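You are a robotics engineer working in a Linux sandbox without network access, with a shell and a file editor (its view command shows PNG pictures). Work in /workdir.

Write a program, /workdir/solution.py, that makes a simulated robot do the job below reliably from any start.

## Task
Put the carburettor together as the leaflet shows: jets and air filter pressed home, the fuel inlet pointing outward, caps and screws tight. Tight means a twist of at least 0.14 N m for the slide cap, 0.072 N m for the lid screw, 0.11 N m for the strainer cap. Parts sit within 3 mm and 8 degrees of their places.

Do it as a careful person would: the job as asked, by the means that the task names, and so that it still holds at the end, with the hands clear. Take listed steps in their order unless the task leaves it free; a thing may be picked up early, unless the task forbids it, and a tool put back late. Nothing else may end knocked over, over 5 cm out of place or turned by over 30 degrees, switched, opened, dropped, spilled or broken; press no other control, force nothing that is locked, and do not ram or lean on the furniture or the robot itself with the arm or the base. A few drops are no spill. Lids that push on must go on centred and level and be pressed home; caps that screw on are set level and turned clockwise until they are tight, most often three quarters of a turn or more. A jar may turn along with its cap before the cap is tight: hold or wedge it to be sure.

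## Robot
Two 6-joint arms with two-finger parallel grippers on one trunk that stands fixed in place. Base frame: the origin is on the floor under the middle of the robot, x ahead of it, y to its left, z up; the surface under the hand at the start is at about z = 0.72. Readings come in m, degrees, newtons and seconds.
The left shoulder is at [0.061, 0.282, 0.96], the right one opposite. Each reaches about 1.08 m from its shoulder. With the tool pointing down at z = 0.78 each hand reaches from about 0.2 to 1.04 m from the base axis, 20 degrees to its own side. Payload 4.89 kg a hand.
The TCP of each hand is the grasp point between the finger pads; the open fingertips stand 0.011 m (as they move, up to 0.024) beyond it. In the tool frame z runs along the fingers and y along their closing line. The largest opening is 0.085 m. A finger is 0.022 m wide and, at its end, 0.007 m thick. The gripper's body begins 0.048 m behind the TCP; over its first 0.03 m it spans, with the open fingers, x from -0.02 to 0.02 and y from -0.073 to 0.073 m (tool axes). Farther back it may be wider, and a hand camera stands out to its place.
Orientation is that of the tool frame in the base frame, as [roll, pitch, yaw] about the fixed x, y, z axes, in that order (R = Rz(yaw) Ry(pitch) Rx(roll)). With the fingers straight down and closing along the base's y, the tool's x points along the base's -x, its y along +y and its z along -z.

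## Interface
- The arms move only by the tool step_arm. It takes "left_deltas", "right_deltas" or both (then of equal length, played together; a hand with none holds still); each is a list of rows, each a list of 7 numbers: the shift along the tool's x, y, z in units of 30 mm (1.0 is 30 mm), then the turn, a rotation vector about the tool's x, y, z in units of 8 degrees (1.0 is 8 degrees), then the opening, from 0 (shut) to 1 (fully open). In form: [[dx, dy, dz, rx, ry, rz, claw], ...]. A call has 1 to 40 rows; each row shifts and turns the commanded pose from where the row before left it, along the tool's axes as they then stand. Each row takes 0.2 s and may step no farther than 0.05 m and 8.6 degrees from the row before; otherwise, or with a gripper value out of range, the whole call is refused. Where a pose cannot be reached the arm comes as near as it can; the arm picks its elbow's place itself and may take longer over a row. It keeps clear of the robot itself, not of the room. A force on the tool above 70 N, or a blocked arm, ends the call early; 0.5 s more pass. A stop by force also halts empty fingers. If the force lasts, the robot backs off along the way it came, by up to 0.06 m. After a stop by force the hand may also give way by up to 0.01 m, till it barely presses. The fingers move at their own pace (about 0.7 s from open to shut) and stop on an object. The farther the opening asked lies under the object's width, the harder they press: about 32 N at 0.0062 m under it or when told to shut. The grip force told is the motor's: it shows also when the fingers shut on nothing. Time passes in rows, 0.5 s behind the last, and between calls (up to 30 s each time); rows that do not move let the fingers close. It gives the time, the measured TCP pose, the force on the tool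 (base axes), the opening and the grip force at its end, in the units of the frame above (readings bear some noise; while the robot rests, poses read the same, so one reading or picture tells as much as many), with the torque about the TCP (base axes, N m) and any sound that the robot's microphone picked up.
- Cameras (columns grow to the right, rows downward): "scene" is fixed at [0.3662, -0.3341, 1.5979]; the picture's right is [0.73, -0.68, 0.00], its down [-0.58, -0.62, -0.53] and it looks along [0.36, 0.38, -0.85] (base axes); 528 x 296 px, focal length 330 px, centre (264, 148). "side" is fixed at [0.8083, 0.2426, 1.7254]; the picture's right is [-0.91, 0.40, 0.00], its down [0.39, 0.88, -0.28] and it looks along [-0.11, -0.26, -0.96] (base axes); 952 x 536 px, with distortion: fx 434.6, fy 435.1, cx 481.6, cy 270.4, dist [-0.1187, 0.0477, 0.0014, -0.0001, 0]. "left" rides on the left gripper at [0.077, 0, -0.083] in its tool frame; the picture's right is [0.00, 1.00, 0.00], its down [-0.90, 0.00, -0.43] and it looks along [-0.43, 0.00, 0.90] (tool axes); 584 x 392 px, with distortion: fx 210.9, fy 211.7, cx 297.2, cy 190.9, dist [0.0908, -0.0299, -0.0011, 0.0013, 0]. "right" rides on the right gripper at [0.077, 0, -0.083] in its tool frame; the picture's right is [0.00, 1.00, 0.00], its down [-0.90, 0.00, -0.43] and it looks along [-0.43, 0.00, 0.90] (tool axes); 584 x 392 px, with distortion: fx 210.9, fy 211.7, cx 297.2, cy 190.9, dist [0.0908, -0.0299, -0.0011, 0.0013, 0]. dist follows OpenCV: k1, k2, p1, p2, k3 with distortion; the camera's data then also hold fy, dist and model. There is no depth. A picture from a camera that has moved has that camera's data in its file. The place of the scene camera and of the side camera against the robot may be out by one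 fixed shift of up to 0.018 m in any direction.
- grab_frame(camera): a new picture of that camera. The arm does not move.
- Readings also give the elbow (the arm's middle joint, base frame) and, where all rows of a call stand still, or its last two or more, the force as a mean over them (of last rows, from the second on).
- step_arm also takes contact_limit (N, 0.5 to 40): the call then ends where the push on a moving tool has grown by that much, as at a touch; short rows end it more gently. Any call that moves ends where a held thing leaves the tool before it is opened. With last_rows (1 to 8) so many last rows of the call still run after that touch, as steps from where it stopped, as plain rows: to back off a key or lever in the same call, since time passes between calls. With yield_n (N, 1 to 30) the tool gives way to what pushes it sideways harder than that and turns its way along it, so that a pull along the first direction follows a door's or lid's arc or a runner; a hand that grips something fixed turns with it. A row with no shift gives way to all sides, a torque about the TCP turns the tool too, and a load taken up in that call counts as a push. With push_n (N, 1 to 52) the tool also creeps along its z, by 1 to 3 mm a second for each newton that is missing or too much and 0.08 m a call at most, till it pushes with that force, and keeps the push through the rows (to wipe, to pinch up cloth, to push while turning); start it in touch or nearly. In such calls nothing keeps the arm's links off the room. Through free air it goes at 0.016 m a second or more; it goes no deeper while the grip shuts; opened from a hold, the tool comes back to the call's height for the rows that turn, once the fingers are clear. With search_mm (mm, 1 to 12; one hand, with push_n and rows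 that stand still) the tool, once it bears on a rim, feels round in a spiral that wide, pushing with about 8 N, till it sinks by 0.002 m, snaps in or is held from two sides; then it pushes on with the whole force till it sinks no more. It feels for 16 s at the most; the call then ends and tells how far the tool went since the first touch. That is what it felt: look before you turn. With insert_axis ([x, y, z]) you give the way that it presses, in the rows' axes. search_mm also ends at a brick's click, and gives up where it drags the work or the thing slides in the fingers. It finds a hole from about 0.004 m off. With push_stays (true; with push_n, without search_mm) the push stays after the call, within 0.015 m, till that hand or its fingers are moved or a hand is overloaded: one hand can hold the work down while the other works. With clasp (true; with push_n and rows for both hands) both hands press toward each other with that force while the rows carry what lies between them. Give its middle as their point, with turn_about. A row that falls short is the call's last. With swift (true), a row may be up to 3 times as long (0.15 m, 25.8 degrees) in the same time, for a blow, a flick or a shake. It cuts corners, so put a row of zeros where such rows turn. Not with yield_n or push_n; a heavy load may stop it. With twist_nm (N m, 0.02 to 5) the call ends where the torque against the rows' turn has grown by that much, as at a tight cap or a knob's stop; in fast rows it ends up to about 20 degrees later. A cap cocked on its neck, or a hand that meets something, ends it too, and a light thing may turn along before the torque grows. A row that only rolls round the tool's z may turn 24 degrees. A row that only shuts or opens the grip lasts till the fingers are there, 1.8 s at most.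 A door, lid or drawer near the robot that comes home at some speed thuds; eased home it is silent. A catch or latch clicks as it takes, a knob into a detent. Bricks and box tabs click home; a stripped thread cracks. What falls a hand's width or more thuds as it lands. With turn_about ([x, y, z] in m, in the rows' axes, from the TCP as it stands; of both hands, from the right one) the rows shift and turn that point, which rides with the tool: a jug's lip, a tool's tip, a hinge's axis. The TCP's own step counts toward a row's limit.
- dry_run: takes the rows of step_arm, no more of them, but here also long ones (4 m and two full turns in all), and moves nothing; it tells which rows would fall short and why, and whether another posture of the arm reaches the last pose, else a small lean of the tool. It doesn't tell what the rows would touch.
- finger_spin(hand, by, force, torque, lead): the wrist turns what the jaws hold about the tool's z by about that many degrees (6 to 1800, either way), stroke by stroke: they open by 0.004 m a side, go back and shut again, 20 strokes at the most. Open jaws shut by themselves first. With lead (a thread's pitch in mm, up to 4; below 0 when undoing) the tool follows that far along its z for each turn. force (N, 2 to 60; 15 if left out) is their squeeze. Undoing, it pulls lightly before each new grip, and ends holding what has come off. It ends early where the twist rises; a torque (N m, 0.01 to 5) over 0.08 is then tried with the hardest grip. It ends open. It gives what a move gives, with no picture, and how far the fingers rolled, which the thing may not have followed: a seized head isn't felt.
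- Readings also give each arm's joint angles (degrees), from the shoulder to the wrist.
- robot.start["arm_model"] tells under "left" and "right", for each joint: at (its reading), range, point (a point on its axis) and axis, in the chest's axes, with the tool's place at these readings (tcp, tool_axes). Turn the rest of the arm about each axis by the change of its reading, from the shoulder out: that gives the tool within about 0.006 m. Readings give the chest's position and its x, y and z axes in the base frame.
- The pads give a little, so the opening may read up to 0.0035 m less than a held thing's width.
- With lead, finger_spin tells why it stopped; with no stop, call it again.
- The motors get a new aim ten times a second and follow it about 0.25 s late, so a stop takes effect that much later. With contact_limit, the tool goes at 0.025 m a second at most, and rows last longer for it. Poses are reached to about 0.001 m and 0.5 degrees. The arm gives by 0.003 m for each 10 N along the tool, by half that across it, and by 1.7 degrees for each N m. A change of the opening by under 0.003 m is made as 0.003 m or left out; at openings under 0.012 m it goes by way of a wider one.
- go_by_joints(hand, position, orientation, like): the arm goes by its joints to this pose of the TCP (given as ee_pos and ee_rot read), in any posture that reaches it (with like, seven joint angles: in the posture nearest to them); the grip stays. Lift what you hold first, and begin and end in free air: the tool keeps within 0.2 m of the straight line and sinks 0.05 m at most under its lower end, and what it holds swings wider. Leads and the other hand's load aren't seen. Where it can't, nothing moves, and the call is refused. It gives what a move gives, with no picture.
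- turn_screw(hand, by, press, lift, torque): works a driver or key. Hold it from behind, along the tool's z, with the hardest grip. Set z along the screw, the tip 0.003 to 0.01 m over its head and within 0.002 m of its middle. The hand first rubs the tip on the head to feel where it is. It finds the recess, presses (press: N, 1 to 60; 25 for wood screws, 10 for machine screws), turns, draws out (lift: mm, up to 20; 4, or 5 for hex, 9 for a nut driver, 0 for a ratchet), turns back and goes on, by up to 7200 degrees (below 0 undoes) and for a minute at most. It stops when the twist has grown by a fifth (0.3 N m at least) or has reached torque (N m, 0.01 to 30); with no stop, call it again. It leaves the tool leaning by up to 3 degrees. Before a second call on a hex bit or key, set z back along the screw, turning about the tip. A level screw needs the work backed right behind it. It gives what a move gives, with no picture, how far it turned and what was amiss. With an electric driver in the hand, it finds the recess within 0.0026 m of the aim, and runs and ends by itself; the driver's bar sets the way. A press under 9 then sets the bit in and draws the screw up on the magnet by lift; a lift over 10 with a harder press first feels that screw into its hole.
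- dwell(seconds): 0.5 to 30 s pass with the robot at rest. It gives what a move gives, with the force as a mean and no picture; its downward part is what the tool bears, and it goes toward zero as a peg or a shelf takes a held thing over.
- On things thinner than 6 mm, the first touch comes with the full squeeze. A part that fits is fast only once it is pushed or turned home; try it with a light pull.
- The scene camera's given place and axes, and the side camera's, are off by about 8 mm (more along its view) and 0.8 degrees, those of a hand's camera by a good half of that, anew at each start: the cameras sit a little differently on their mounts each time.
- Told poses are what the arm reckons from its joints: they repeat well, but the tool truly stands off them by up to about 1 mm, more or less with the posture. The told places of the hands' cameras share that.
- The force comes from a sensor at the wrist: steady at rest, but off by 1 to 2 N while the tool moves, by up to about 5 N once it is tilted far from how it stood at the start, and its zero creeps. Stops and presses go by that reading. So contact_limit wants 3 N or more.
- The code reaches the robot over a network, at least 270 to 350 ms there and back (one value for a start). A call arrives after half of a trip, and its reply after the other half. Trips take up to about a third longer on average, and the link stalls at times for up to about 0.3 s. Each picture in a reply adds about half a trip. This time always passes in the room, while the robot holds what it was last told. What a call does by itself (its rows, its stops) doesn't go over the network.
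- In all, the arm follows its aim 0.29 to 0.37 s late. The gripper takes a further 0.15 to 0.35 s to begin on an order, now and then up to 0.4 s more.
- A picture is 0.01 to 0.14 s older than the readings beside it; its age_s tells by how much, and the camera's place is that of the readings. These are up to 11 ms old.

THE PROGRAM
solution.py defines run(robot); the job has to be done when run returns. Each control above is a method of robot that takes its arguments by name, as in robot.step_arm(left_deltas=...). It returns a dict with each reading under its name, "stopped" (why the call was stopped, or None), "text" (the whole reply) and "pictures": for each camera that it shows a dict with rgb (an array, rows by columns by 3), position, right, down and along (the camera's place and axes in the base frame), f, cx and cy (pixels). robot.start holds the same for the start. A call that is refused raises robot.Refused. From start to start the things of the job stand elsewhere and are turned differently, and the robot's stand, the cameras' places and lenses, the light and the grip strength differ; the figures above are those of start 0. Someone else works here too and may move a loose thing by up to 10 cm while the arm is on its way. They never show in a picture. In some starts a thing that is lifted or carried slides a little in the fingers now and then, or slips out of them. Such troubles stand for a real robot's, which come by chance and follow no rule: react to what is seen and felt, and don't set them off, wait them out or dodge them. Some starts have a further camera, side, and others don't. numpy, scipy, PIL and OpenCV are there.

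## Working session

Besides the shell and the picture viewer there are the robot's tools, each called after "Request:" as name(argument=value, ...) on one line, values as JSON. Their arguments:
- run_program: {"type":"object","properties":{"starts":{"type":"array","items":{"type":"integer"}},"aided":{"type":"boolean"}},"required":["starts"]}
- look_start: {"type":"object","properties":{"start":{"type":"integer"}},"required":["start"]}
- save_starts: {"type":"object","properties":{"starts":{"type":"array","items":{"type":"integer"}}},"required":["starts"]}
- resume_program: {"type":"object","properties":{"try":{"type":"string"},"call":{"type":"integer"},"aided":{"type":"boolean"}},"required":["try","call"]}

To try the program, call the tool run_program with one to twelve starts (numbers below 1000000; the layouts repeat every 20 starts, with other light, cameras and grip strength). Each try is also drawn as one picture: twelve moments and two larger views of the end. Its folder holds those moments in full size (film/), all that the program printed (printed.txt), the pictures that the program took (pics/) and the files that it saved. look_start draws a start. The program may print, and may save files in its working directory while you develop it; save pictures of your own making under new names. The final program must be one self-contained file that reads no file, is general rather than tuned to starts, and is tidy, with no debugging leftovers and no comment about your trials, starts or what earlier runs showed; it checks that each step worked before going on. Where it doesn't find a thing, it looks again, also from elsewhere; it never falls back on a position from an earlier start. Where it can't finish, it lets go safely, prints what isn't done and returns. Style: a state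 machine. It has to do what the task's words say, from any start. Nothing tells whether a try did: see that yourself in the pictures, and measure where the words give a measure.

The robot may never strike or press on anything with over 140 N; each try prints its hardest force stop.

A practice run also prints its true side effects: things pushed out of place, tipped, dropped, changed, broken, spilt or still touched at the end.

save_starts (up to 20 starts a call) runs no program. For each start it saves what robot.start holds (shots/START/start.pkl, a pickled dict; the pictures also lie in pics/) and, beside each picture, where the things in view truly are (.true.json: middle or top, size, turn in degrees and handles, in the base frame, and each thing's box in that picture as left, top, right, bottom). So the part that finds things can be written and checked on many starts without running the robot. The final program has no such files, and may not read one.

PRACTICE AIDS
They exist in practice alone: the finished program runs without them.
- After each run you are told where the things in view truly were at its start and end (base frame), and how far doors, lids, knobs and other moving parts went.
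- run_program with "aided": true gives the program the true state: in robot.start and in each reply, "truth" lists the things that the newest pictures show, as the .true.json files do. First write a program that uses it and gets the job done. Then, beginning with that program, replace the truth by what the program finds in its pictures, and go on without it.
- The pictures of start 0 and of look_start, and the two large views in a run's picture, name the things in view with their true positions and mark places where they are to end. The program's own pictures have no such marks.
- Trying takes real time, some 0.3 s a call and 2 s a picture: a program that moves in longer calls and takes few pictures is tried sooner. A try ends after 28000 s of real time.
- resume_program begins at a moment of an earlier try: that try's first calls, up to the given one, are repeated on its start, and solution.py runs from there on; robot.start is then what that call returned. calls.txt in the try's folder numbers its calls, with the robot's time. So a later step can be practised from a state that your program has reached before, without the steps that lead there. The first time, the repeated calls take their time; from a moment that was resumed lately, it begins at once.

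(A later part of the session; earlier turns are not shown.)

```bash
cd /workdir && wc -l src/*.py dev/*.py && cat dev/mk.sh dev/brief.sh && nproc && free -g
```

```text
    97 src/a_head.py
   262 src/b_shapes.py
   280 src/c_vision.py
   223 src/d_find.py
   308 src/e_arm.py
   199 src/f_parts.py
   281 src/g_skills.py
   363 src/h_machine.py
    47 dev/ba.py
    43 dev/base0.py
    60 dev/base1.py
    26 dev/cam.py
   102 dev/common.py
    62 dev/dv.py
    28 dev/e1.py
     4 dev/e10.py
    13 dev/e11.py
    14 dev/e12.py
     2 dev/e2.py
    20 dev/e3.py
    11 dev/e4.py
     7 dev/e5.py
    17 dev/e6.py
    20 dev/e7.py
    14 dev/e8.py
     9 dev/e9.py
    27 dev/fitshape.py
     2 dev/full.py
    18 dev/ov.py
    28 dev/rect.py
    14 dev/sheet.py
     2 dev/surv.py
  2603 total
#!/bin/bash
cd /workdir; cat src/[a-y]_*.py dev/common.py "$@" > solution.py; python3 -m py_compile solution.py && rm -rf __pycache__
#!/bin/bash
# troubles and ends of the runs
for d in "$@"; do echo "== $d"; grep -nE "^[a-z_]+: |^the |^END|^Not done|^The carb|locate failed|heard: [^s]" $d/log.txt | cut -c1-170; done
2
               total        used        free      shared  buff/cache   available
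Mem:               3           0           3           0           0           3
Swap:              0           0           0
```

```bash
cd /workdir && cat src/a_head.py src/b_shapes.py
```

```text
"""Assembles the carburettor in the order of its leaflet.

The hand cameras are calibrated on the carburettor body. Every part is found by fitting a model of
its shape to several pictures, stood upright where needed, measured again in the fingers, fitted by
feel and then checked. Lengths are in metres, except in the shape tables, which are in millimetres.
"""
import copy
import itertools
from dataclasses import dataclass, field

import cv2
import numpy as np
from scipy.optimize import least_squares
from scipy.spatial.transform import Rotation

MM = 0.001
X, Y, Z = np.eye(3)
RANDOM = np.random.default_rng(1)


class Trouble(Exception):
    """A step went wrong in a way that another look and another try may cure."""


# --------------------------------------------------------------------------------------- geometry

def unit(v):
    v = np.asarray(v, float)
    return v / (np.linalg.norm(v, axis=-1, keepdims=True) + 1e-12)


def length(v):
    return np.linalg.norm(v, axis=-1)


def dot(a, b):
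    return np.sum(a * b, axis=-1)


def angle(a, b):
    return np.degrees(np.arccos(np.clip(dot(unit(a), unit(b)), -1, 1)))


def heading(degrees):
    a = np.radians(degrees)
    return np.stack([np.cos(a), np.sin(a), 0 * a], -1)


def turn(axis, degrees):
    return Rotation.from_rotvec(unit(axis) * np.radians(degrees)).as_matrix()


def swing(a, b):
    """The smallest rotation that takes direction a to direction b."""
    axis = np.cross(a, b)
    return turn(axis if length(axis) > 1e-9 else np.cross(a, [0.6, 0.8, 0.0]), angle(a, b))


def frame(z, toward_x):
    """Axes, as columns, with the given z and with x as near as may be to the other direction."""
    z = unit(z)
    y = unit(np.cross(z, toward_x))
    return np.stack([np.cross(y, z), y, z + 0 * y], -1)


class Pose:
    """A rigid placement: position p and axes R."""

    def __init__(self, p=(0, 0, 0), R=np.eye(3)):
        self.p, self.R = np.array(p, float), np.array(R, float)

    def __call__(self, points):
        return np.asarray(points) @ self.R.T + self.p

    def __mul__(self, other):
        return Pose(self(other.p), self.R @ other.R)

    def local(self, points):
        return (np.asarray(points) - self.p) @ self.R

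    def inverse(self):
        return Pose(-self.R.T @ self.p, self.R.T)

    def shifted(self, by):
        return Pose(self.p + by, self.R)

    def nudged(self, step):
        """Moved by step[:3] and turned in place by the rotation vector step[3:]."""
        return Pose(self.p + step[:3], Rotation.from_rotvec(step[3:]).as_matrix() @ self.R)

    def step_to(self, other):
        return np.r_[other.p - self.p, Rotation.from_matrix(other.R @ self.R.T).as_rotvec()]

    @property
    def axis(self):
        return self.R[:, 2]


# ----------------------------------------------------------------------------------------- shapes

NOTHING, BRASS, GREY, CREAM, RED, GREEN, WOOD, DARK = range(8)


class Piece:
    """A flat section drawn out from z0 to z1: a disc or ring, a box, or the two-eared flange."""

    EAR_SPAN, EAR_RADIUS = 30 * MM, 7 * MM

    def __init__(self, kind, size, z0, z1, colour, bore=0.0, at=(0, 0, 0), along=Z, edges=True, mouths=(1,),
                 bore_span=(-999, 999), bevel=0.0):
        self.kind, self.size, self.bevel = kind, np.multiply(size, MM), bevel * MM
        self.bore, self.bore_span = bore * MM, np.multiply(bore_span, MM)
        self.z0, self.z1, self.colour, self.edges = z0 * MM, z1 * MM, colour, edges
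        self.pose = Pose(np.multiply(at, MM), swing(Z, along))
        self.mouths = [(self.z0, self.z1)[end] for end in mouths]
        self.rings = {}
        self.cage = self.skin(max(4 * MM, np.max(self.size) / 8))

    def distance(self, points):
        """Distance to the surface, below zero inside."""
        q = self.pose.local(points)
        x, y = np.abs(q[..., 0]), np.abs(q[..., 1])
        if self.kind == "box":
            a, b = x - self.size[0], y - self.size[1]
            d = np.hypot(np.maximum(a, 0), np.maximum(b, 0)) + np.minimum(np.maximum(a, b), 0)
        elif self.kind == "flange":
            s = (self.size[0] - self.EAR_RADIUS) / self.EAR_SPAN
            t = np.clip(x - y * s / np.sqrt(1 - s * s), 0, self.EAR_SPAN)
            d = np.hypot(x - t, y) - (self.size[0] - s * t)
            d = np.maximum(d, self.size[1] - np.hypot(x - self.EAR_SPAN, y))
        else:
            d = np.hypot(x, y) - self.size
        z = q[..., 2]
        d, h = d + self.bevel, np.maximum(self.z0 - z, z - self.z1) + self.bevel
        d = np.hypot(np.maximum(d, 0), np.maximum(h, 0)) + np.minimum(np.maximum(d, h), 0) - self.bevel
        if self.bore:
            low, high = self.bore_span
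            d = np.maximum(d, np.minimum(self.bore - np.hypot(x, y), np.minimum(z - low, high - z)))
        return d

    def loops(self, spacing):
        """The section's outlines as (points, outward normals, is a hole)."""
        if spacing not in self.rings:
            self.rings[spacing] = self.trace(spacing)
        return self.rings[spacing]

    def trace(self, spacing):
        def hull(centres, radii):
            n = heading(np.arange(0.25, 360, 0.5))
            k = np.argmax(n @ centres.T + radii, 1)
            ring = centres[k] + n * radii[k, None]
            ring = np.vstack([ring, ring[:1]])
            run = np.r_[0, np.cumsum(length(np.diff(ring, axis=0)) + 1e-9)]
            at = np.linspace(0, run[-1], max(12, int(run[-1] / spacing)), endpoint=False) + 1e-4
            before, after = (np.stack([np.interp(at + e, run, c) for c in ring.T], -1) for e in (0, 1e-4))
            return before, np.cross(unit(after - before), Z)

        holes = [(0 * X, self.bore)] if self.bore else []
        if self.kind == "box":
            outer = hull(self.corners(), np.full(4, 1e-5))
        elif self.kind == "flange":
            ears = np.outer([0, -1, 1], X * self.EAR_SPAN)
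            outer = hull(ears, np.array([self.size[0], self.EAR_RADIUS, self.EAR_RADIUS]))
            holes += [(ear, self.size[1]) for ear in ears[1:]]
        else:
            outer = hull(np.zeros((1, 3)), np.array([self.size]))
        inner = [hull(centre[None], np.array([radius])) for centre, radius in holes]
        return [(*outer, False)] + [(points, -normals, True) for points, normals in inner]

    def skin(self, spacing):
        """Points spread over the outer wall."""
        levels = np.linspace(self.z0, self.z1, 2 + int((self.z1 - self.z0) / spacing))
        ring = self.loops(spacing)[0][0]
        if self.kind == "box":
            ring = np.vstack([ring, self.corners()])
        return self.pose((ring + levels[:, None, None] * Z).reshape(-1, 3))

    def corners(self):
        return np.array(list(itertools.product((-1, 1), (-1, 1), (0,)))) * np.r_[self.size, 0]

    def contours(self, eye, spacing):
        """Points and tangents of the rims and side lines that may show as edges from the eye."""
        eye = self.pose.local(eye)
        points, tangents = [], []
        for ring, normals, is_hole in self.loops(spacing):
            for z, outward in ((self.z0, -Z), (self.z1, Z)):
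                sight = eye - ring - z * Z
                endwise, sideways = dot(sight, outward)[:, None], dot(sight, normals)[:, None]
                grazed = np.where(endwise * sideways < 0, abs(endwise) * normals + abs(sideways) * outward,
                                  normals + outward)
                if not is_hole or (endwise[0] > 0 and z in self.mouths):
                    points.append(ring + z * Z + (0 if is_hole else self.bevel) * (unit(grazed) - normals - outward))
                    tangents.append(np.cross(Z, normals))
        ring, normals, _ = self.loops(spacing / 8)[0]
        facing = dot(eye - ring, normals) > 0
        levels = np.arange(self.z0 + self.bevel + spacing / 2, self.z1 - self.bevel, spacing)
        for corner in ring[facing != np.roll(facing, 1)]:
            points.append(corner + levels[:, None] * Z)
            tangents.append(np.tile(Z, (len(levels), 1)))
        return self.pose(np.vstack(points)), np.vstack(tangents) @ self.pose.R.T


def disc(diameter, z0, z1, colour, bore=0.0, **more):
    return Piece("disc", diameter / 2, z0, z1, colour, bore / 2, **more)


def box(x, y, z, colour=DARK, **more):
    size, middle = (np.ptp(x) / 2, np.ptp(y) / 2), (np.mean(x), np.mean(y), 0)
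    return Piece("box", size, min(z), max(z), colour, at=middle, **more)


def flange(width, hole, z0, z1, colour, bore=0.0, **more):
    return Piece("flange", (width / 2, hole / 2), z0, z1, colour, bore / 2, **more)


@dataclass
class Outline:
    """Edge points of a shape seen from one side, with the colours to be expected on both sides."""
    points: np.ndarray
    normals: np.ndarray
    inner: np.ndarray
    outer: np.ndarray

    def __getitem__(self, keep):
        return Outline(self.points[keep], self.normals[keep], self.inner[keep], self.outer[keep])


class Shape:
    """A solid made of pieces. A round one looks alike from all sides of its z axis; a smooth one has no creases."""

    def __init__(self, *pieces, is_round=True, is_smooth=False, spacing=1.5 * MM):
        self.pieces, self.is_round, self.is_smooth, self.spacing = pieces, is_round, is_smooth, spacing
        self.skin = np.vstack([piece.skin(np.clip(np.max(piece.size) / 3, 2 * MM, max(spacing, 2 * MM)))
                               for piece in pieces])
        self.middle = np.round((self.skin.min(0) + self.skin.max(0)) / 2, 4)
        self.reach = length(self.skin - self.middle).max()
        self.bounds = self.skin.min(0) - 0.03, self.skin.max(0) + 0.03
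        self.feelers = self.skin[RANDOM.permutation(len(self.skin))[:400]]
        self.outlines = {}

    def distance(self, points):
        return np.min([piece.distance(points) for piece in self.pieces], 0)

    def gap_to(self, points):
        """The distance to the nearest of the points, up to 3 cm."""
        near = points[np.all((points > self.bounds[0]) & (points < self.bounds[1]), 1)]
        return min(0.03, self.distance(near).min()) if len(near) else 0.03

    def cast(self, eye, targets):
        """For rays from the eye through the targets: the range and colour of the first surface."""
        rays = unit(targets - eye)
        centre = dot(self.middle - eye, rays)
        ranges, colours = np.maximum(centre - self.reach, 0.025), np.full(len(rays), NOTHING)
        live = np.flatnonzero(length(eye + rays * centre[:, None] - self.middle) < self.reach)
        while len(live):
            gaps = np.array([piece.distance(eye + rays[live] * ranges[live, None]) for piece in self.pieces])
            hit = gaps.min(0) < 0
            colours[live[hit]] = np.array([piece.colour for piece in self.pieces])[gaps.argmin(0)[hit]]
            ranges[live] += np.where(hit, 0, np.maximum(gaps.min(0), 0.6 * MM))
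            live = live[~hit & (ranges[live] < centre[live] + self.reach)]
        return np.where(colours == NOTHING, np.inf, ranges), colours

    def outline(self, eye):
        """The edges that show from the eye, which is given in the shape's own axes."""
        found = [piece.contours(eye, self.spacing) for piece in self.pieces if piece.edges]
        points, tangents = (np.vstack(column) for column in zip(*found))
        normals = unit(np.cross(tangents, points - eye))
        depth = length(points - eye)
        near = np.maximum(*[self.cast(eye, points + s * 0.2 * MM * normals)[0] for s in (-1, 1)])
        keep = (near > depth - 1.2 * MM) & (self.distance(points) > -0.2 * MM)
        points, normals, silhouette = points[keep], normals[keep], np.isinf(near[keep])
        (_, inner), (_, outer) = (self.cast(eye, points + s * 0.9 * MM * normals) for s in (-1, 1))
        flip = inner == NOTHING
        found = Outline(points, np.where(flip[:, None], -normals, normals),
                        np.where(flip, outer, inner), np.where(flip, inner, outer))
        return found[(found.inner != NOTHING) & (silhouette | (found.outer != NOTHING))
                     & ~(self.is_smooth & (found.inner == found.outer))]

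    def stock_outline(self, key, count=60):
        """Points, normals, colours and relative length of the outline from a direction on a coarse grid."""
        if key not in self.outlines:
            polar, bearing = np.radians(10 * key[0] + 5), 20 * key[1]
            whole = self.outline(self.middle + 0.17 * (np.sin(polar) * heading(bearing) + np.cos(polar) * Z))
            weight = np.cumsum(np.where(whole.outer == whole.inner, 0.5, 1.0))
            few = whole[np.searchsorted(weight, (np.arange(count) + 0.5) * weight[-1] / count)]
            extent = weight[-1] * self.spacing / (2 * np.pi * self.reach)
            self.outlines[key] = (np.float32(few.points - self.middle), np.float32(few.normals), few.inner, extent)
        return self.outlines[key]


SLIDE = Shape(disc(19, 0, 36, BRASS, bore=12.2, bore_span=(14, 99), bevel=1))
SPRING = Shape(disc(11, 0, 32, GREY, bore=8.5, mouths=(0, 1), bevel=0.5))
SLIDE_CAP = Shape(disc(34, 0, 13.5, GREY, bore=25, bore_span=(-1, 11), mouths=(0,), bevel=1.5),
                  disc(8.8, 13.5, 22, BRASS))
MAIN_JET = Shape(disc(5.3, 0, 23, BRASS, bevel=1), disc(11, 23, 37, BRASS, bevel=1))
IDLE_JET = Shape(disc(4, 0, 16, BRASS, bevel=0.7), disc(8, 16, 29, BRASS, bevel=0.7))
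FLOAT = Shape(disc(30, 0, 25, CREAM, bevel=2), disc(3, 25, 34, BRASS))
GASKET = Shape(flange(48, 5.5, 0, 1.5, RED, bore=36.5), is_round=False)
LID = Shape(flange(47.6, 5.5, 0, 5, GREY), disc(39, 1, 8.3, GREY, bevel=1), disc(22.4, 8.3, 22.8, GREY),
            disc(18.2, 22.8, 32, GREY, bore=13.4), disc(6.6, 11, 32, BRASS, at=(0, 0, 13), along=Y, bevel=1), is_round=False)
SCREW = Shape(disc(4.1, 0, 14.5, GREY, bevel=0.4), disc(8.7, 14, 17, GREY), disc(8.6, 14.1, 18.3, GREY, bevel=1.3),
              spacing=MM)
STRAINER = Shape(disc(12, 0, 2, CREAM, bevel=0.4), disc(11, 2, 18, GREY), disc(12, 18, 20, CREAM, bevel=0.4))
STRAINER_CAP = Shape(disc(26, 0, 19, BRASS, bore=19, bore_span=(-1, 16), mouths=(0,), bevel=1.3))
FILTER = Shape(disc(34, 0, 14, DARK), disc(56, 14, 17, GREY, bevel=0.7), disc(53, 17, 40, RED),
               disc(56, 40, 43, GREY, bevel=0.7))
SCREWDRIVER = Shape(disc(4, 0, 13, DARK, bevel=1), disc(4.6, 13, 104, GREY), disc(25.8, 103, 128, GREEN, bevel=7),
                    disc(24.8, 113, 128, GREEN), disc(25.5, 128, 138, DARK), disc(29, 138, 147, DARK),
                    disc(31.5, 147, 194, DARK), disc(31.4, 174, 207.5, GREEN, bevel=15), is_smooth=True, spacing=2 * MM)

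# The body's origin lies on the board under the slide's tower; x points to the leaflet, y to the chamber.
CHAMBER, INTAKE, MAIN_BOSS, IDLE_BOSS = (0, 54, 0), (-52, 0, 0), (14, -34, 0), (-14, -34, 0)
BODY = Shape(
    box((-72, 72), (-90, 90), (0, 8), GREEN), box((41, 49), (-25, 25), (8, 68), GREEN),
    disc(24.2, 77, 85.5, GREY, bore=19.6), disc(27, 25, 77, GREY, bore=19.6, mouths=()),
    flange(48, 4.7, 67, 73.3, GREY, bore=34, at=CHAMBER), disc(35.6, 73.3, 76.8, GREY, bore=32, at=CHAMBER),
    disc(38, 25, 67, GREY, bore=32, at=CHAMBER, mouths=()),
    disc(15.2, 30, 64.5, GREY, bore=5.8, at=MAIN_BOSS), disc(15.2, 30, 64.5, GREY, bore=4.2, at=IDLE_BOSS),
    disc(27.2, 40, 72.3, GREY, bore=21.8, at=INTAKE),
    disc(27, -55, 41, GREY, at=(0, 0, 40), along=X, edges=False),
    box((-22, 22), (-42, 36), (20, 30), GREY, edges=False), box((-21, 21), (-82, -48), (7, 8), GREY, edges=False),
    is_round=False, spacing=2 * MM)
FITTINGS = [Shape(piece) for piece in (
    disc(14, 0, 25, WOOD, at=(-5, -150, 0)), disc(11, 0, 17, WOOD, at=(-5, -200, 0)),
    disc(22, 0, 7, WOOD, at=(65, -205, 0)), disc(23, 0, 6, WOOD, at=(-35, 250, 0)),
    disc(17.5, 0, 6, WOOD, at=(-35, 150, 0)), disc(17.5, 0, 6, WOOD, at=(-35, 195, 0)),
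    box((26, 34), (210, 240), (0, 12), WOOD), box((66, 74), (210, 240), (0, 12), WOOD),
    box((-82, -72), (-20, 20), (0, 7), WOOD), box((72, 82), (-20, 20), (0, 7), WOOD),
    box((-20, 20), (-100, -90), (0, 7), WOOD), box((-20, 20), (90, 100), (0, 7), WOOD))]
BOARD = box((-150, 120), (-390, 390), (-12, 0), WOOD)
BENCH = box((-400, 600), (-1200, 560), (-100, -12))
WALL = box((-900, 900), (552, 700), (-100, 1500))
CLUTTER = [box((-290, -50), (-1200, -470), (-12, 195)), box((-50, 500), (-1200, -520), (-12, 135)),
           box((-290, 500), (-1200, -600), (-12, 255))]
LEAFLET = box((0, 100), (-212, 212), (-2, 308))
LEAFLET_SHAPE = Shape(LEAFLET, spacing=50 * MM)
BOARD_THICKNESS = 12 * MM
LEAFLET_LEAN = 30


def finger_reach(width):
    """How far the fingertips stand beyond the TCP at this opening."""
    return np.sqrt((57.5 * MM) ** 2 - (width / 2 - 5.7 * MM) ** 2) - 33 * MM


def gripper(width, known={}):
    """The gripper in the tool frame, from the pads back to the wrist, with the camera last."""
    half = round(width / MM) / 2
    if half not in known:
        end = finger_reach(2 * half * MM) / MM
        finger = [((-11, 11), (half, half + 7.5), (end - 38, end)),
                  ((-10, 10), (half, half + 13.5), (end - 38, end - 7)),
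                  ((-14, 14), (half, half + 32), (end - 58, end - 36)),
                  ((-20, 20), (max(half - 8, 0), max(half + 34, 54)), (-60, end - 52))]
        pieces = [box(x, np.multiply(y, side), z) for x, y, z in finger for side in (-1, 1)]
        known[half] = Shape(*pieces, box((-20, 20), (-75, 75), (-98, -48)), disc(78, -200, -75, DARK),
                            box((58, 103), (-21, 21), (-124, -82)), is_round=False, spacing=8 * MM)
    return known[half]
```

```bash
cd /workdir && cat src/c_vision.py
```

```text
# ----------------------------------------------------------------------------------------- vision

CHANNEL_WEIGHTS = np.float32([1.0, 3.0, 1.8])


@dataclass
class Solid:
    """A shape in its place."""
    shape: Shape
    pose: Pose

    @property
    def middle(self):
        return self.pose(self.shape.middle)

    @property
    def skin(self):
        return self.pose(self.shape.skin)

    def flipped(self):
        return Solid(self.shape, self.pose * Pose(2 * self.shape.middle, turn(X, 180)))

    def hides(self, eye, points):
        ranges, _ = self.shape.cast(self.pose.local(eye), self.pose.local(points))
        return ranges < length(points - eye) - 0.8 * MM


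class View:
    """A picture of a hand camera, white-balanced so that the board's wood has no colour."""

    def __init__(self, picture, mount, wood, tool, width):
        axes = np.transpose([picture["right"], picture["down"], picture["along"]])
        self.told = Pose(picture["position"], Rotation.from_matrix(axes).as_matrix())
        self.pose = self.told * mount
        self.focal = np.array([picture["f"], picture.get("fy", picture["f"])])
        self.centre = np.array([picture["cx"], picture["cy"]])
        self.lens = np.array(picture.get("dist", np.zeros(5)), float)
        self.rgb = picture["rgb"]
        self.fingers, self.width = Solid(gripper(width), tool), width
        self.clear = self.unmasked(self.fingers.shape.pieces[:9], tool, 5)
        self.balance(wood)

    def unmasked(self, pieces, pose, border=3):
        """Ones where the pieces do not cover the picture."""
        mask = np.ones(self.rgb.shape[:2], np.float32)
        for piece in pieces:
            pixels = self.project(pose(piece.cage), limit=6.0)
            pixels = pixels[pixels[:, 0] > -5000]
            if len(pixels) > 2:
                cv2.fillConvexPoly(mask, cv2.convexHull(np.int32(np.round(pixels))), 0)
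        return cv2.erode(mask, np.ones((border, border), np.uint8))

    def without(self, solids):
        """The same view, blind to what the solids cover; wood and green paint cannot pass for a part."""
        other = copy.copy(self)
        for solid in solids:
            pieces = [piece for piece in solid.shape.pieces if piece.colour not in (WOOD, GREEN)]
            other.clear = other.clear * self.unmasked(pieces, solid.pose)
        return other

    def balance(self, wood):
        """Derives a brightness and two colour channels, in which edges mix linearly."""
        def channels(rgb):
            red, green, blue = cv2.split(rgb.astype(np.float32) / np.float32(wood))
            return cv2.merge([(red + green) / 2, red - green, blue - green])

        self.wood = wood
        self.soft = cv2.GaussianBlur(channels(self.rgb), (0, 0), 0.7)
        unusual = contrast(self.soft, channels(cv2.medianBlur(np.ascontiguousarray(self.rgb), 61)))
        self.unusual = unusual ** 2 / (unusual ** 2 + 0.15)
        self.grains = {}

    def grain(self, blur):
        """Edge strength from 0 to 1, as a vector at twice the edge's angle, spread over blur pixels."""
        if not self.grains:
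            across, upward = (cv2.Sobel(self.soft * CHANNEL_WEIGHTS, -1, *order) / 4 for order in ((1, 0), (0, 1)))
            power = dot(across, across) + dot(upward, upward) + 1e-9
            strength = np.sqrt(power) / (self.soft[..., 0] + 0.15)
            strength = np.maximum(strength - 0.7 * cv2.medianBlur(strength, 5).clip(0, 0.06), 0)
            doubled = cv2.merge([dot(across, across) - dot(upward, upward), 2 * dot(across, upward)])
            self.grains[0] = doubled * (strength / (strength + 0.15) / power)[..., None]
        if blur not in self.grains:
            self.grains[blur] = cv2.GaussianBlur(self.grains[0], (0, 0), blur) * (1 + blur / 4)
        return self.grains[blur]

    def project(self, points, pose=None, limit=3.0):
        q = (pose or self.pose).local(points)
        depth = np.maximum(q[..., 2], 1e-4)
        x, y = q[..., 0] / depth, q[..., 1] / depth
        square = x * x + y * y
        r = np.minimum(square, 2.0)
        k1, k2, p1, p2, k3 = self.lens
        gain = 1 + r * (k1 + r * (k2 + r * k3))
        u = x * gain + 2 * p1 * x * y + p2 * (r + 2 * x * x)
        v = y * gain + 2 * p2 * x * y + p1 * (r + 2 * y * y)
        return np.where((square < limit)[..., None], np.stack([u, v], -1) * self.focal + self.centre, -9999.0)

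    def rays(self, pixels):
        matrix = np.array([[self.focal[0], 0, self.centre[0]], [0, self.focal[1], self.centre[1]], [0, 0, 1]])
        flat = cv2.undistortPoints(np.reshape(pixels, (-1, 1, 2)).astype(float), matrix, self.lens)[:, 0]
        return unit(np.c_[flat, np.ones(len(flat))]) @ self.pose.R.T

    def on_level(self, pixels, z):
        rays = self.rays(pixels)
        return self.pose.p + rays * ((z - self.pose.p[2]) / np.minimum(rays[:, 2], -0.05))[:, None]

    def sees(self, points):
        return sample(self.clear, self.project(points)) > 0.5

    def across(self, points, normals):
        """Where edge points lie in the picture, and the direction across the edge there."""
        pixels = self.project(points)
        along = unit(self.project(points + 1e-4 * np.cross(normals, unit(points - self.pose.p))) - pixels)
        across = np.stack([-along[..., 1], along[..., 0]], -1)
        return pixels, across * np.sign(dot(across, self.project(points + 1e-4 * normals) - pixels))[..., None]


def sample(image, pixels, smooth=cv2.INTER_LINEAR):
    """The image's values at any array of pixel positions; zero outside."""
    flat = np.reshape(pixels, (-1, 2)).astype(np.float32)
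    padded = np.pad(flat, ((0, -len(flat) % 512 or 512), (0, 0))).reshape(-1, 512, 2)
    values = cv2.remap(image, padded, None, smooth).reshape(-1, *image.shape[2:])
    return values[:len(flat)].reshape(pixels.shape[:-1] + image.shape[2:])


def contrast(a, b):
    """How far two samples differ for their brightness; colour counts for more, as shadows spare it."""
    change = (a - b) * CHANNEL_WEIGHTS
    return length(change) / ((a[..., 0] + b[..., 0]) / 2 + 0.15)


@dataclass
class Edges:
    """Edges found in one view for points of a model."""
    view: View
    points: np.ndarray
    found: np.ndarray
    across: np.ndarray
    weight: np.ndarray

    def misses(self, pose, camera=None):
        return dot(self.view.project(pose(self.points), camera) - self.found, self.across) * self.weight


def visible_outline(view, solid, others=()):
    outline = solid.shape.outline(solid.pose.local(view.pose.p))
    points = solid.pose(outline.points)
    height, width = view.clear.shape
    pixels = view.project(points)
    keep = np.all((pixels > 4) & (pixels < [width - 5, height - 5]), 1)
    for other in (view.fingers, *others):
        keep[keep] = ~other.hides(view.pose.p, points[keep])
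    return outline[keep]


def find_edges(view, outline, pose, reach):
    """Looks across each edge of the outline, reach pixels to either side, for the picture's own edge."""
    pixels, across = view.across(pose(outline.points), outline.normals @ pose.R.T)
    steps = np.arange(-reach - 0.75, reach + 0.76, 0.25)
    line = sample(view.soft, pixels[:, None] + steps[:, None] * across[:, None], cv2.INTER_CUBIC)
    change = length((line[:, 4:] - line[:, :-4]) * CHANNEL_WEIGHTS)
    strength = change / (line[:, :, 0].mean(1, keepdims=True) + 0.15)
    middle, offsets = strength[:, 1:-1], steps[3:-3]
    peaks = (middle >= strength[:, :-2]) & (middle > strength[:, 2:])
    merit = peaks * np.sqrt(middle) * np.exp(-0.5 * (offsets / reach) ** 2)
    rows, best = np.arange(len(merit)), merit.argmax(1)
    low, top, high = (strength[rows, best + k] for k in range(3))
    offset = offsets[best] + 0.125 * (high - low) / np.maximum(2 * top - low - high, 1e-6)
    keep = (merit[rows, best] > 0) & (top > 0.03)
    weight = np.sqrt(top / (top + 0.1))
    return Edges(view, outline.points[keep], (pixels + offset[:, None] * across)[keep], across[keep], weight[keep])


def robust_step(misses, spread, drift, scale):
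    """Minimises misses(step), heeding outliers little, while drift + step stays within its spread."""
    step = np.zeros(len(spread))
    base = misses(step)
    slopes = np.stack([(misses(1e-5 * e) - base) / 1e-5 for e in np.eye(len(spread))], 1)
    for _ in range(6):
        weight = 1 / (1 + ((base + slopes @ step) / scale) ** 2)
        normal = (slopes.T * weight) @ slopes + np.diag(1 / spread ** 2)
        step = -np.linalg.solve(normal, (slopes.T * weight) @ base + drift / spread ** 2)
    return step


def spread(shift_mm, turn_degrees):
    return np.r_[np.ones(3) * shift_mm * MM, np.ones(3) * np.radians(turn_degrees)]


def refine(solid, views, freedom, others=(), reaches=(3, 2, 1.5, 1.2)):
    """Fits the solid's pose to the edges in the views; also gives the share of its edges that were found."""
    centre = Pose(solid.shape.middle)
    guess = now = solid.pose * centre
    back = centre.inverse()
    outlines = []
    for count, reach in enumerate(reaches):
        if count % 2 == 0:
            outlines = [visible_outline(view, Solid(solid.shape, now * back), others) for view in views]
        edges = [find_edges(view, outline, now * back, reach) for view, outline in zip(views, outlines)]
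        now = now.nudged(robust_step(lambda step: np.concatenate([e.misses(now.nudged(step) * back) for e in edges]),
                                     freedom, guess.step_to(now), 0.3 * reach))
    hits = sum(np.sum(np.abs(e.misses(now * back)) < 0.7 * e.weight) for e in edges)
    return Solid(solid.shape, now * back), hits / max(sum(len(o.points) for o in outlines), 30)


def register(view, body, screens):
    """Corrects the camera's place by where the picture shows the carburettor body."""
    apparent, share = refine(Solid(BODY, body), [view], spread(1, 0.1), screens, (2.5, 1.5))
    if share > 0.3:
        view.pose = body * apparent.pose.inverse() * view.pose
    return view


def best_match(view, outline, pose, reach):
    """Where an outline's points lie in the picture once it is shifted and scaled onto the edges."""
    def merit(depth, shifts):
        pixels, across = view.across(pose(outline.points) + depth * sight, outline.normals @ pose.R.T)
        at = pixels + shifts[:, None]
        strength = contrast(sample(view.soft, at + across), sample(view.soft, at - across))
        score = np.mean(strength / (strength + 0.25), 1)
        return score.max(), shifts[score.argmax()], at[score.argmax()]

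    def grid(half, step):
        return np.array(list(itertools.product(np.arange(-half, half + 0.1, step), repeat=2)))

    sight = unit(pose(outline.points).mean(0) - view.pose.p)
    shift = max((merit(depth, grid(reach, 1.5)) for depth in (-8 * MM, 0, 8 * MM)), key=lambda m: m[0])[1]
    return max((merit(depth, shift + grid(4, 1)) for depth in np.arange(-16, 17, 2) * MM), key=lambda m: m[0])[2]


def calibrate(views, body, mount, height_known=False):
    """Solves for the camera's seat on the hand and the body's place from views of the body."""
    freedom = np.r_[spread(3, 0.1), spread((20, 20, 1e-4 if height_known else 20), (0.005, 0.005, 5))]
    for count, reach in enumerate((2, 1.5, 1.2, 1.2) if height_known else (None, 4, 3, 3, 2, 2, 1.5, 1.5, 1.2, 1.2)):
        if count in (0, 1, 5):
            outlines = [visible_outline(view, Solid(BODY, body)) for view in views]
        if reach is None:
            edges = []
            for view, outline in zip(views, outlines):
                few = outline[::len(outline.points) // 150 + 1]
                points, moved = few.points, best_match(view, few, body, 24)
                edges += [Edges(view, points, moved, np.tile(e, (len(points), 1)), 1.0) for e in np.eye(2)]
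        else:
            edges = [find_edges(view, outline, body, reach) for view, outline in zip(views, outlines)]
        drift = np.r_[Pose().step_to(mount), 0, 0, 0, Pose().step_to(body)[3:5], 0]
        step = robust_step(lambda s: np.concatenate([e.misses(body.nudged(s[6:]), e.view.told * mount.nudged(s[:6]))
                                                     for e in edges]), freedom, drift, 0.3 * (reach or 10))
        mount, body = mount.nudged(step[:6]), body.nudged(step[6:])
        for view in views:
            view.pose = view.told * mount
    misses = np.concatenate([np.abs(e.misses(body)) / e.weight for e in edges])
    return mount, body, np.sum(misses < 0.7) / sum(len(o.points) for o in outlines)


def find_plate(view, level):
    """How clearly the view shows the body's green plate, and the body's rough place."""
    cell = 4 * MM
    xs, ys = np.arange(0.3, 1.0, cell), np.arange(-0.5, 0.5, cell)
    pixels = view.project(np.stack(np.broadcast_arrays(xs[:, None], ys, level + 8 * MM), -1))
    red, green, blue = cv2.split(sample(view.rgb.astype(np.float32), pixels) + 8)
    greenness = np.clip(np.log(green / red) + 0.5 * np.log(green / blue), -0.1, 0.3) * sample(view.clear, pixels)
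    cells = np.arange(-32, 33) * cell
    cells = np.stack(np.broadcast_arrays(cells[:, None], cells, 4 * MM), -1)
    found = []
    for yaw in range(-40, 41, 2):
        gap = BODY.pieces[0].distance(cells @ turn(Z, yaw))
        inside, around = gap < 0, (gap > 0) & (gap < 0.03)
        scores = cv2.filter2D(greenness, -1, np.float32(inside / inside.sum() - around / around.sum()))
        i, j = np.unravel_index(scores.argmax(), scores.shape)
        found.append((scores[i, j], Pose((xs[i], ys[j], level), turn(Z, yaw))))
    return max(found, key=lambda option: option[0])


def wood_colour(views, body):
    """The board's colour as this camera renders it."""
    spots = body(np.array(list(itertools.product(np.arange(-140, 111, 10), np.arange(-250, 251, 10), [0]))) * MM)
    spots = spots[BODY.distance(body.local(spots)) > 0.03]
    return np.median(np.vstack([sample(view.rgb.astype(np.float32), view.project(spots[view.sees(spots)]))
                                for view in views]), 0)
```

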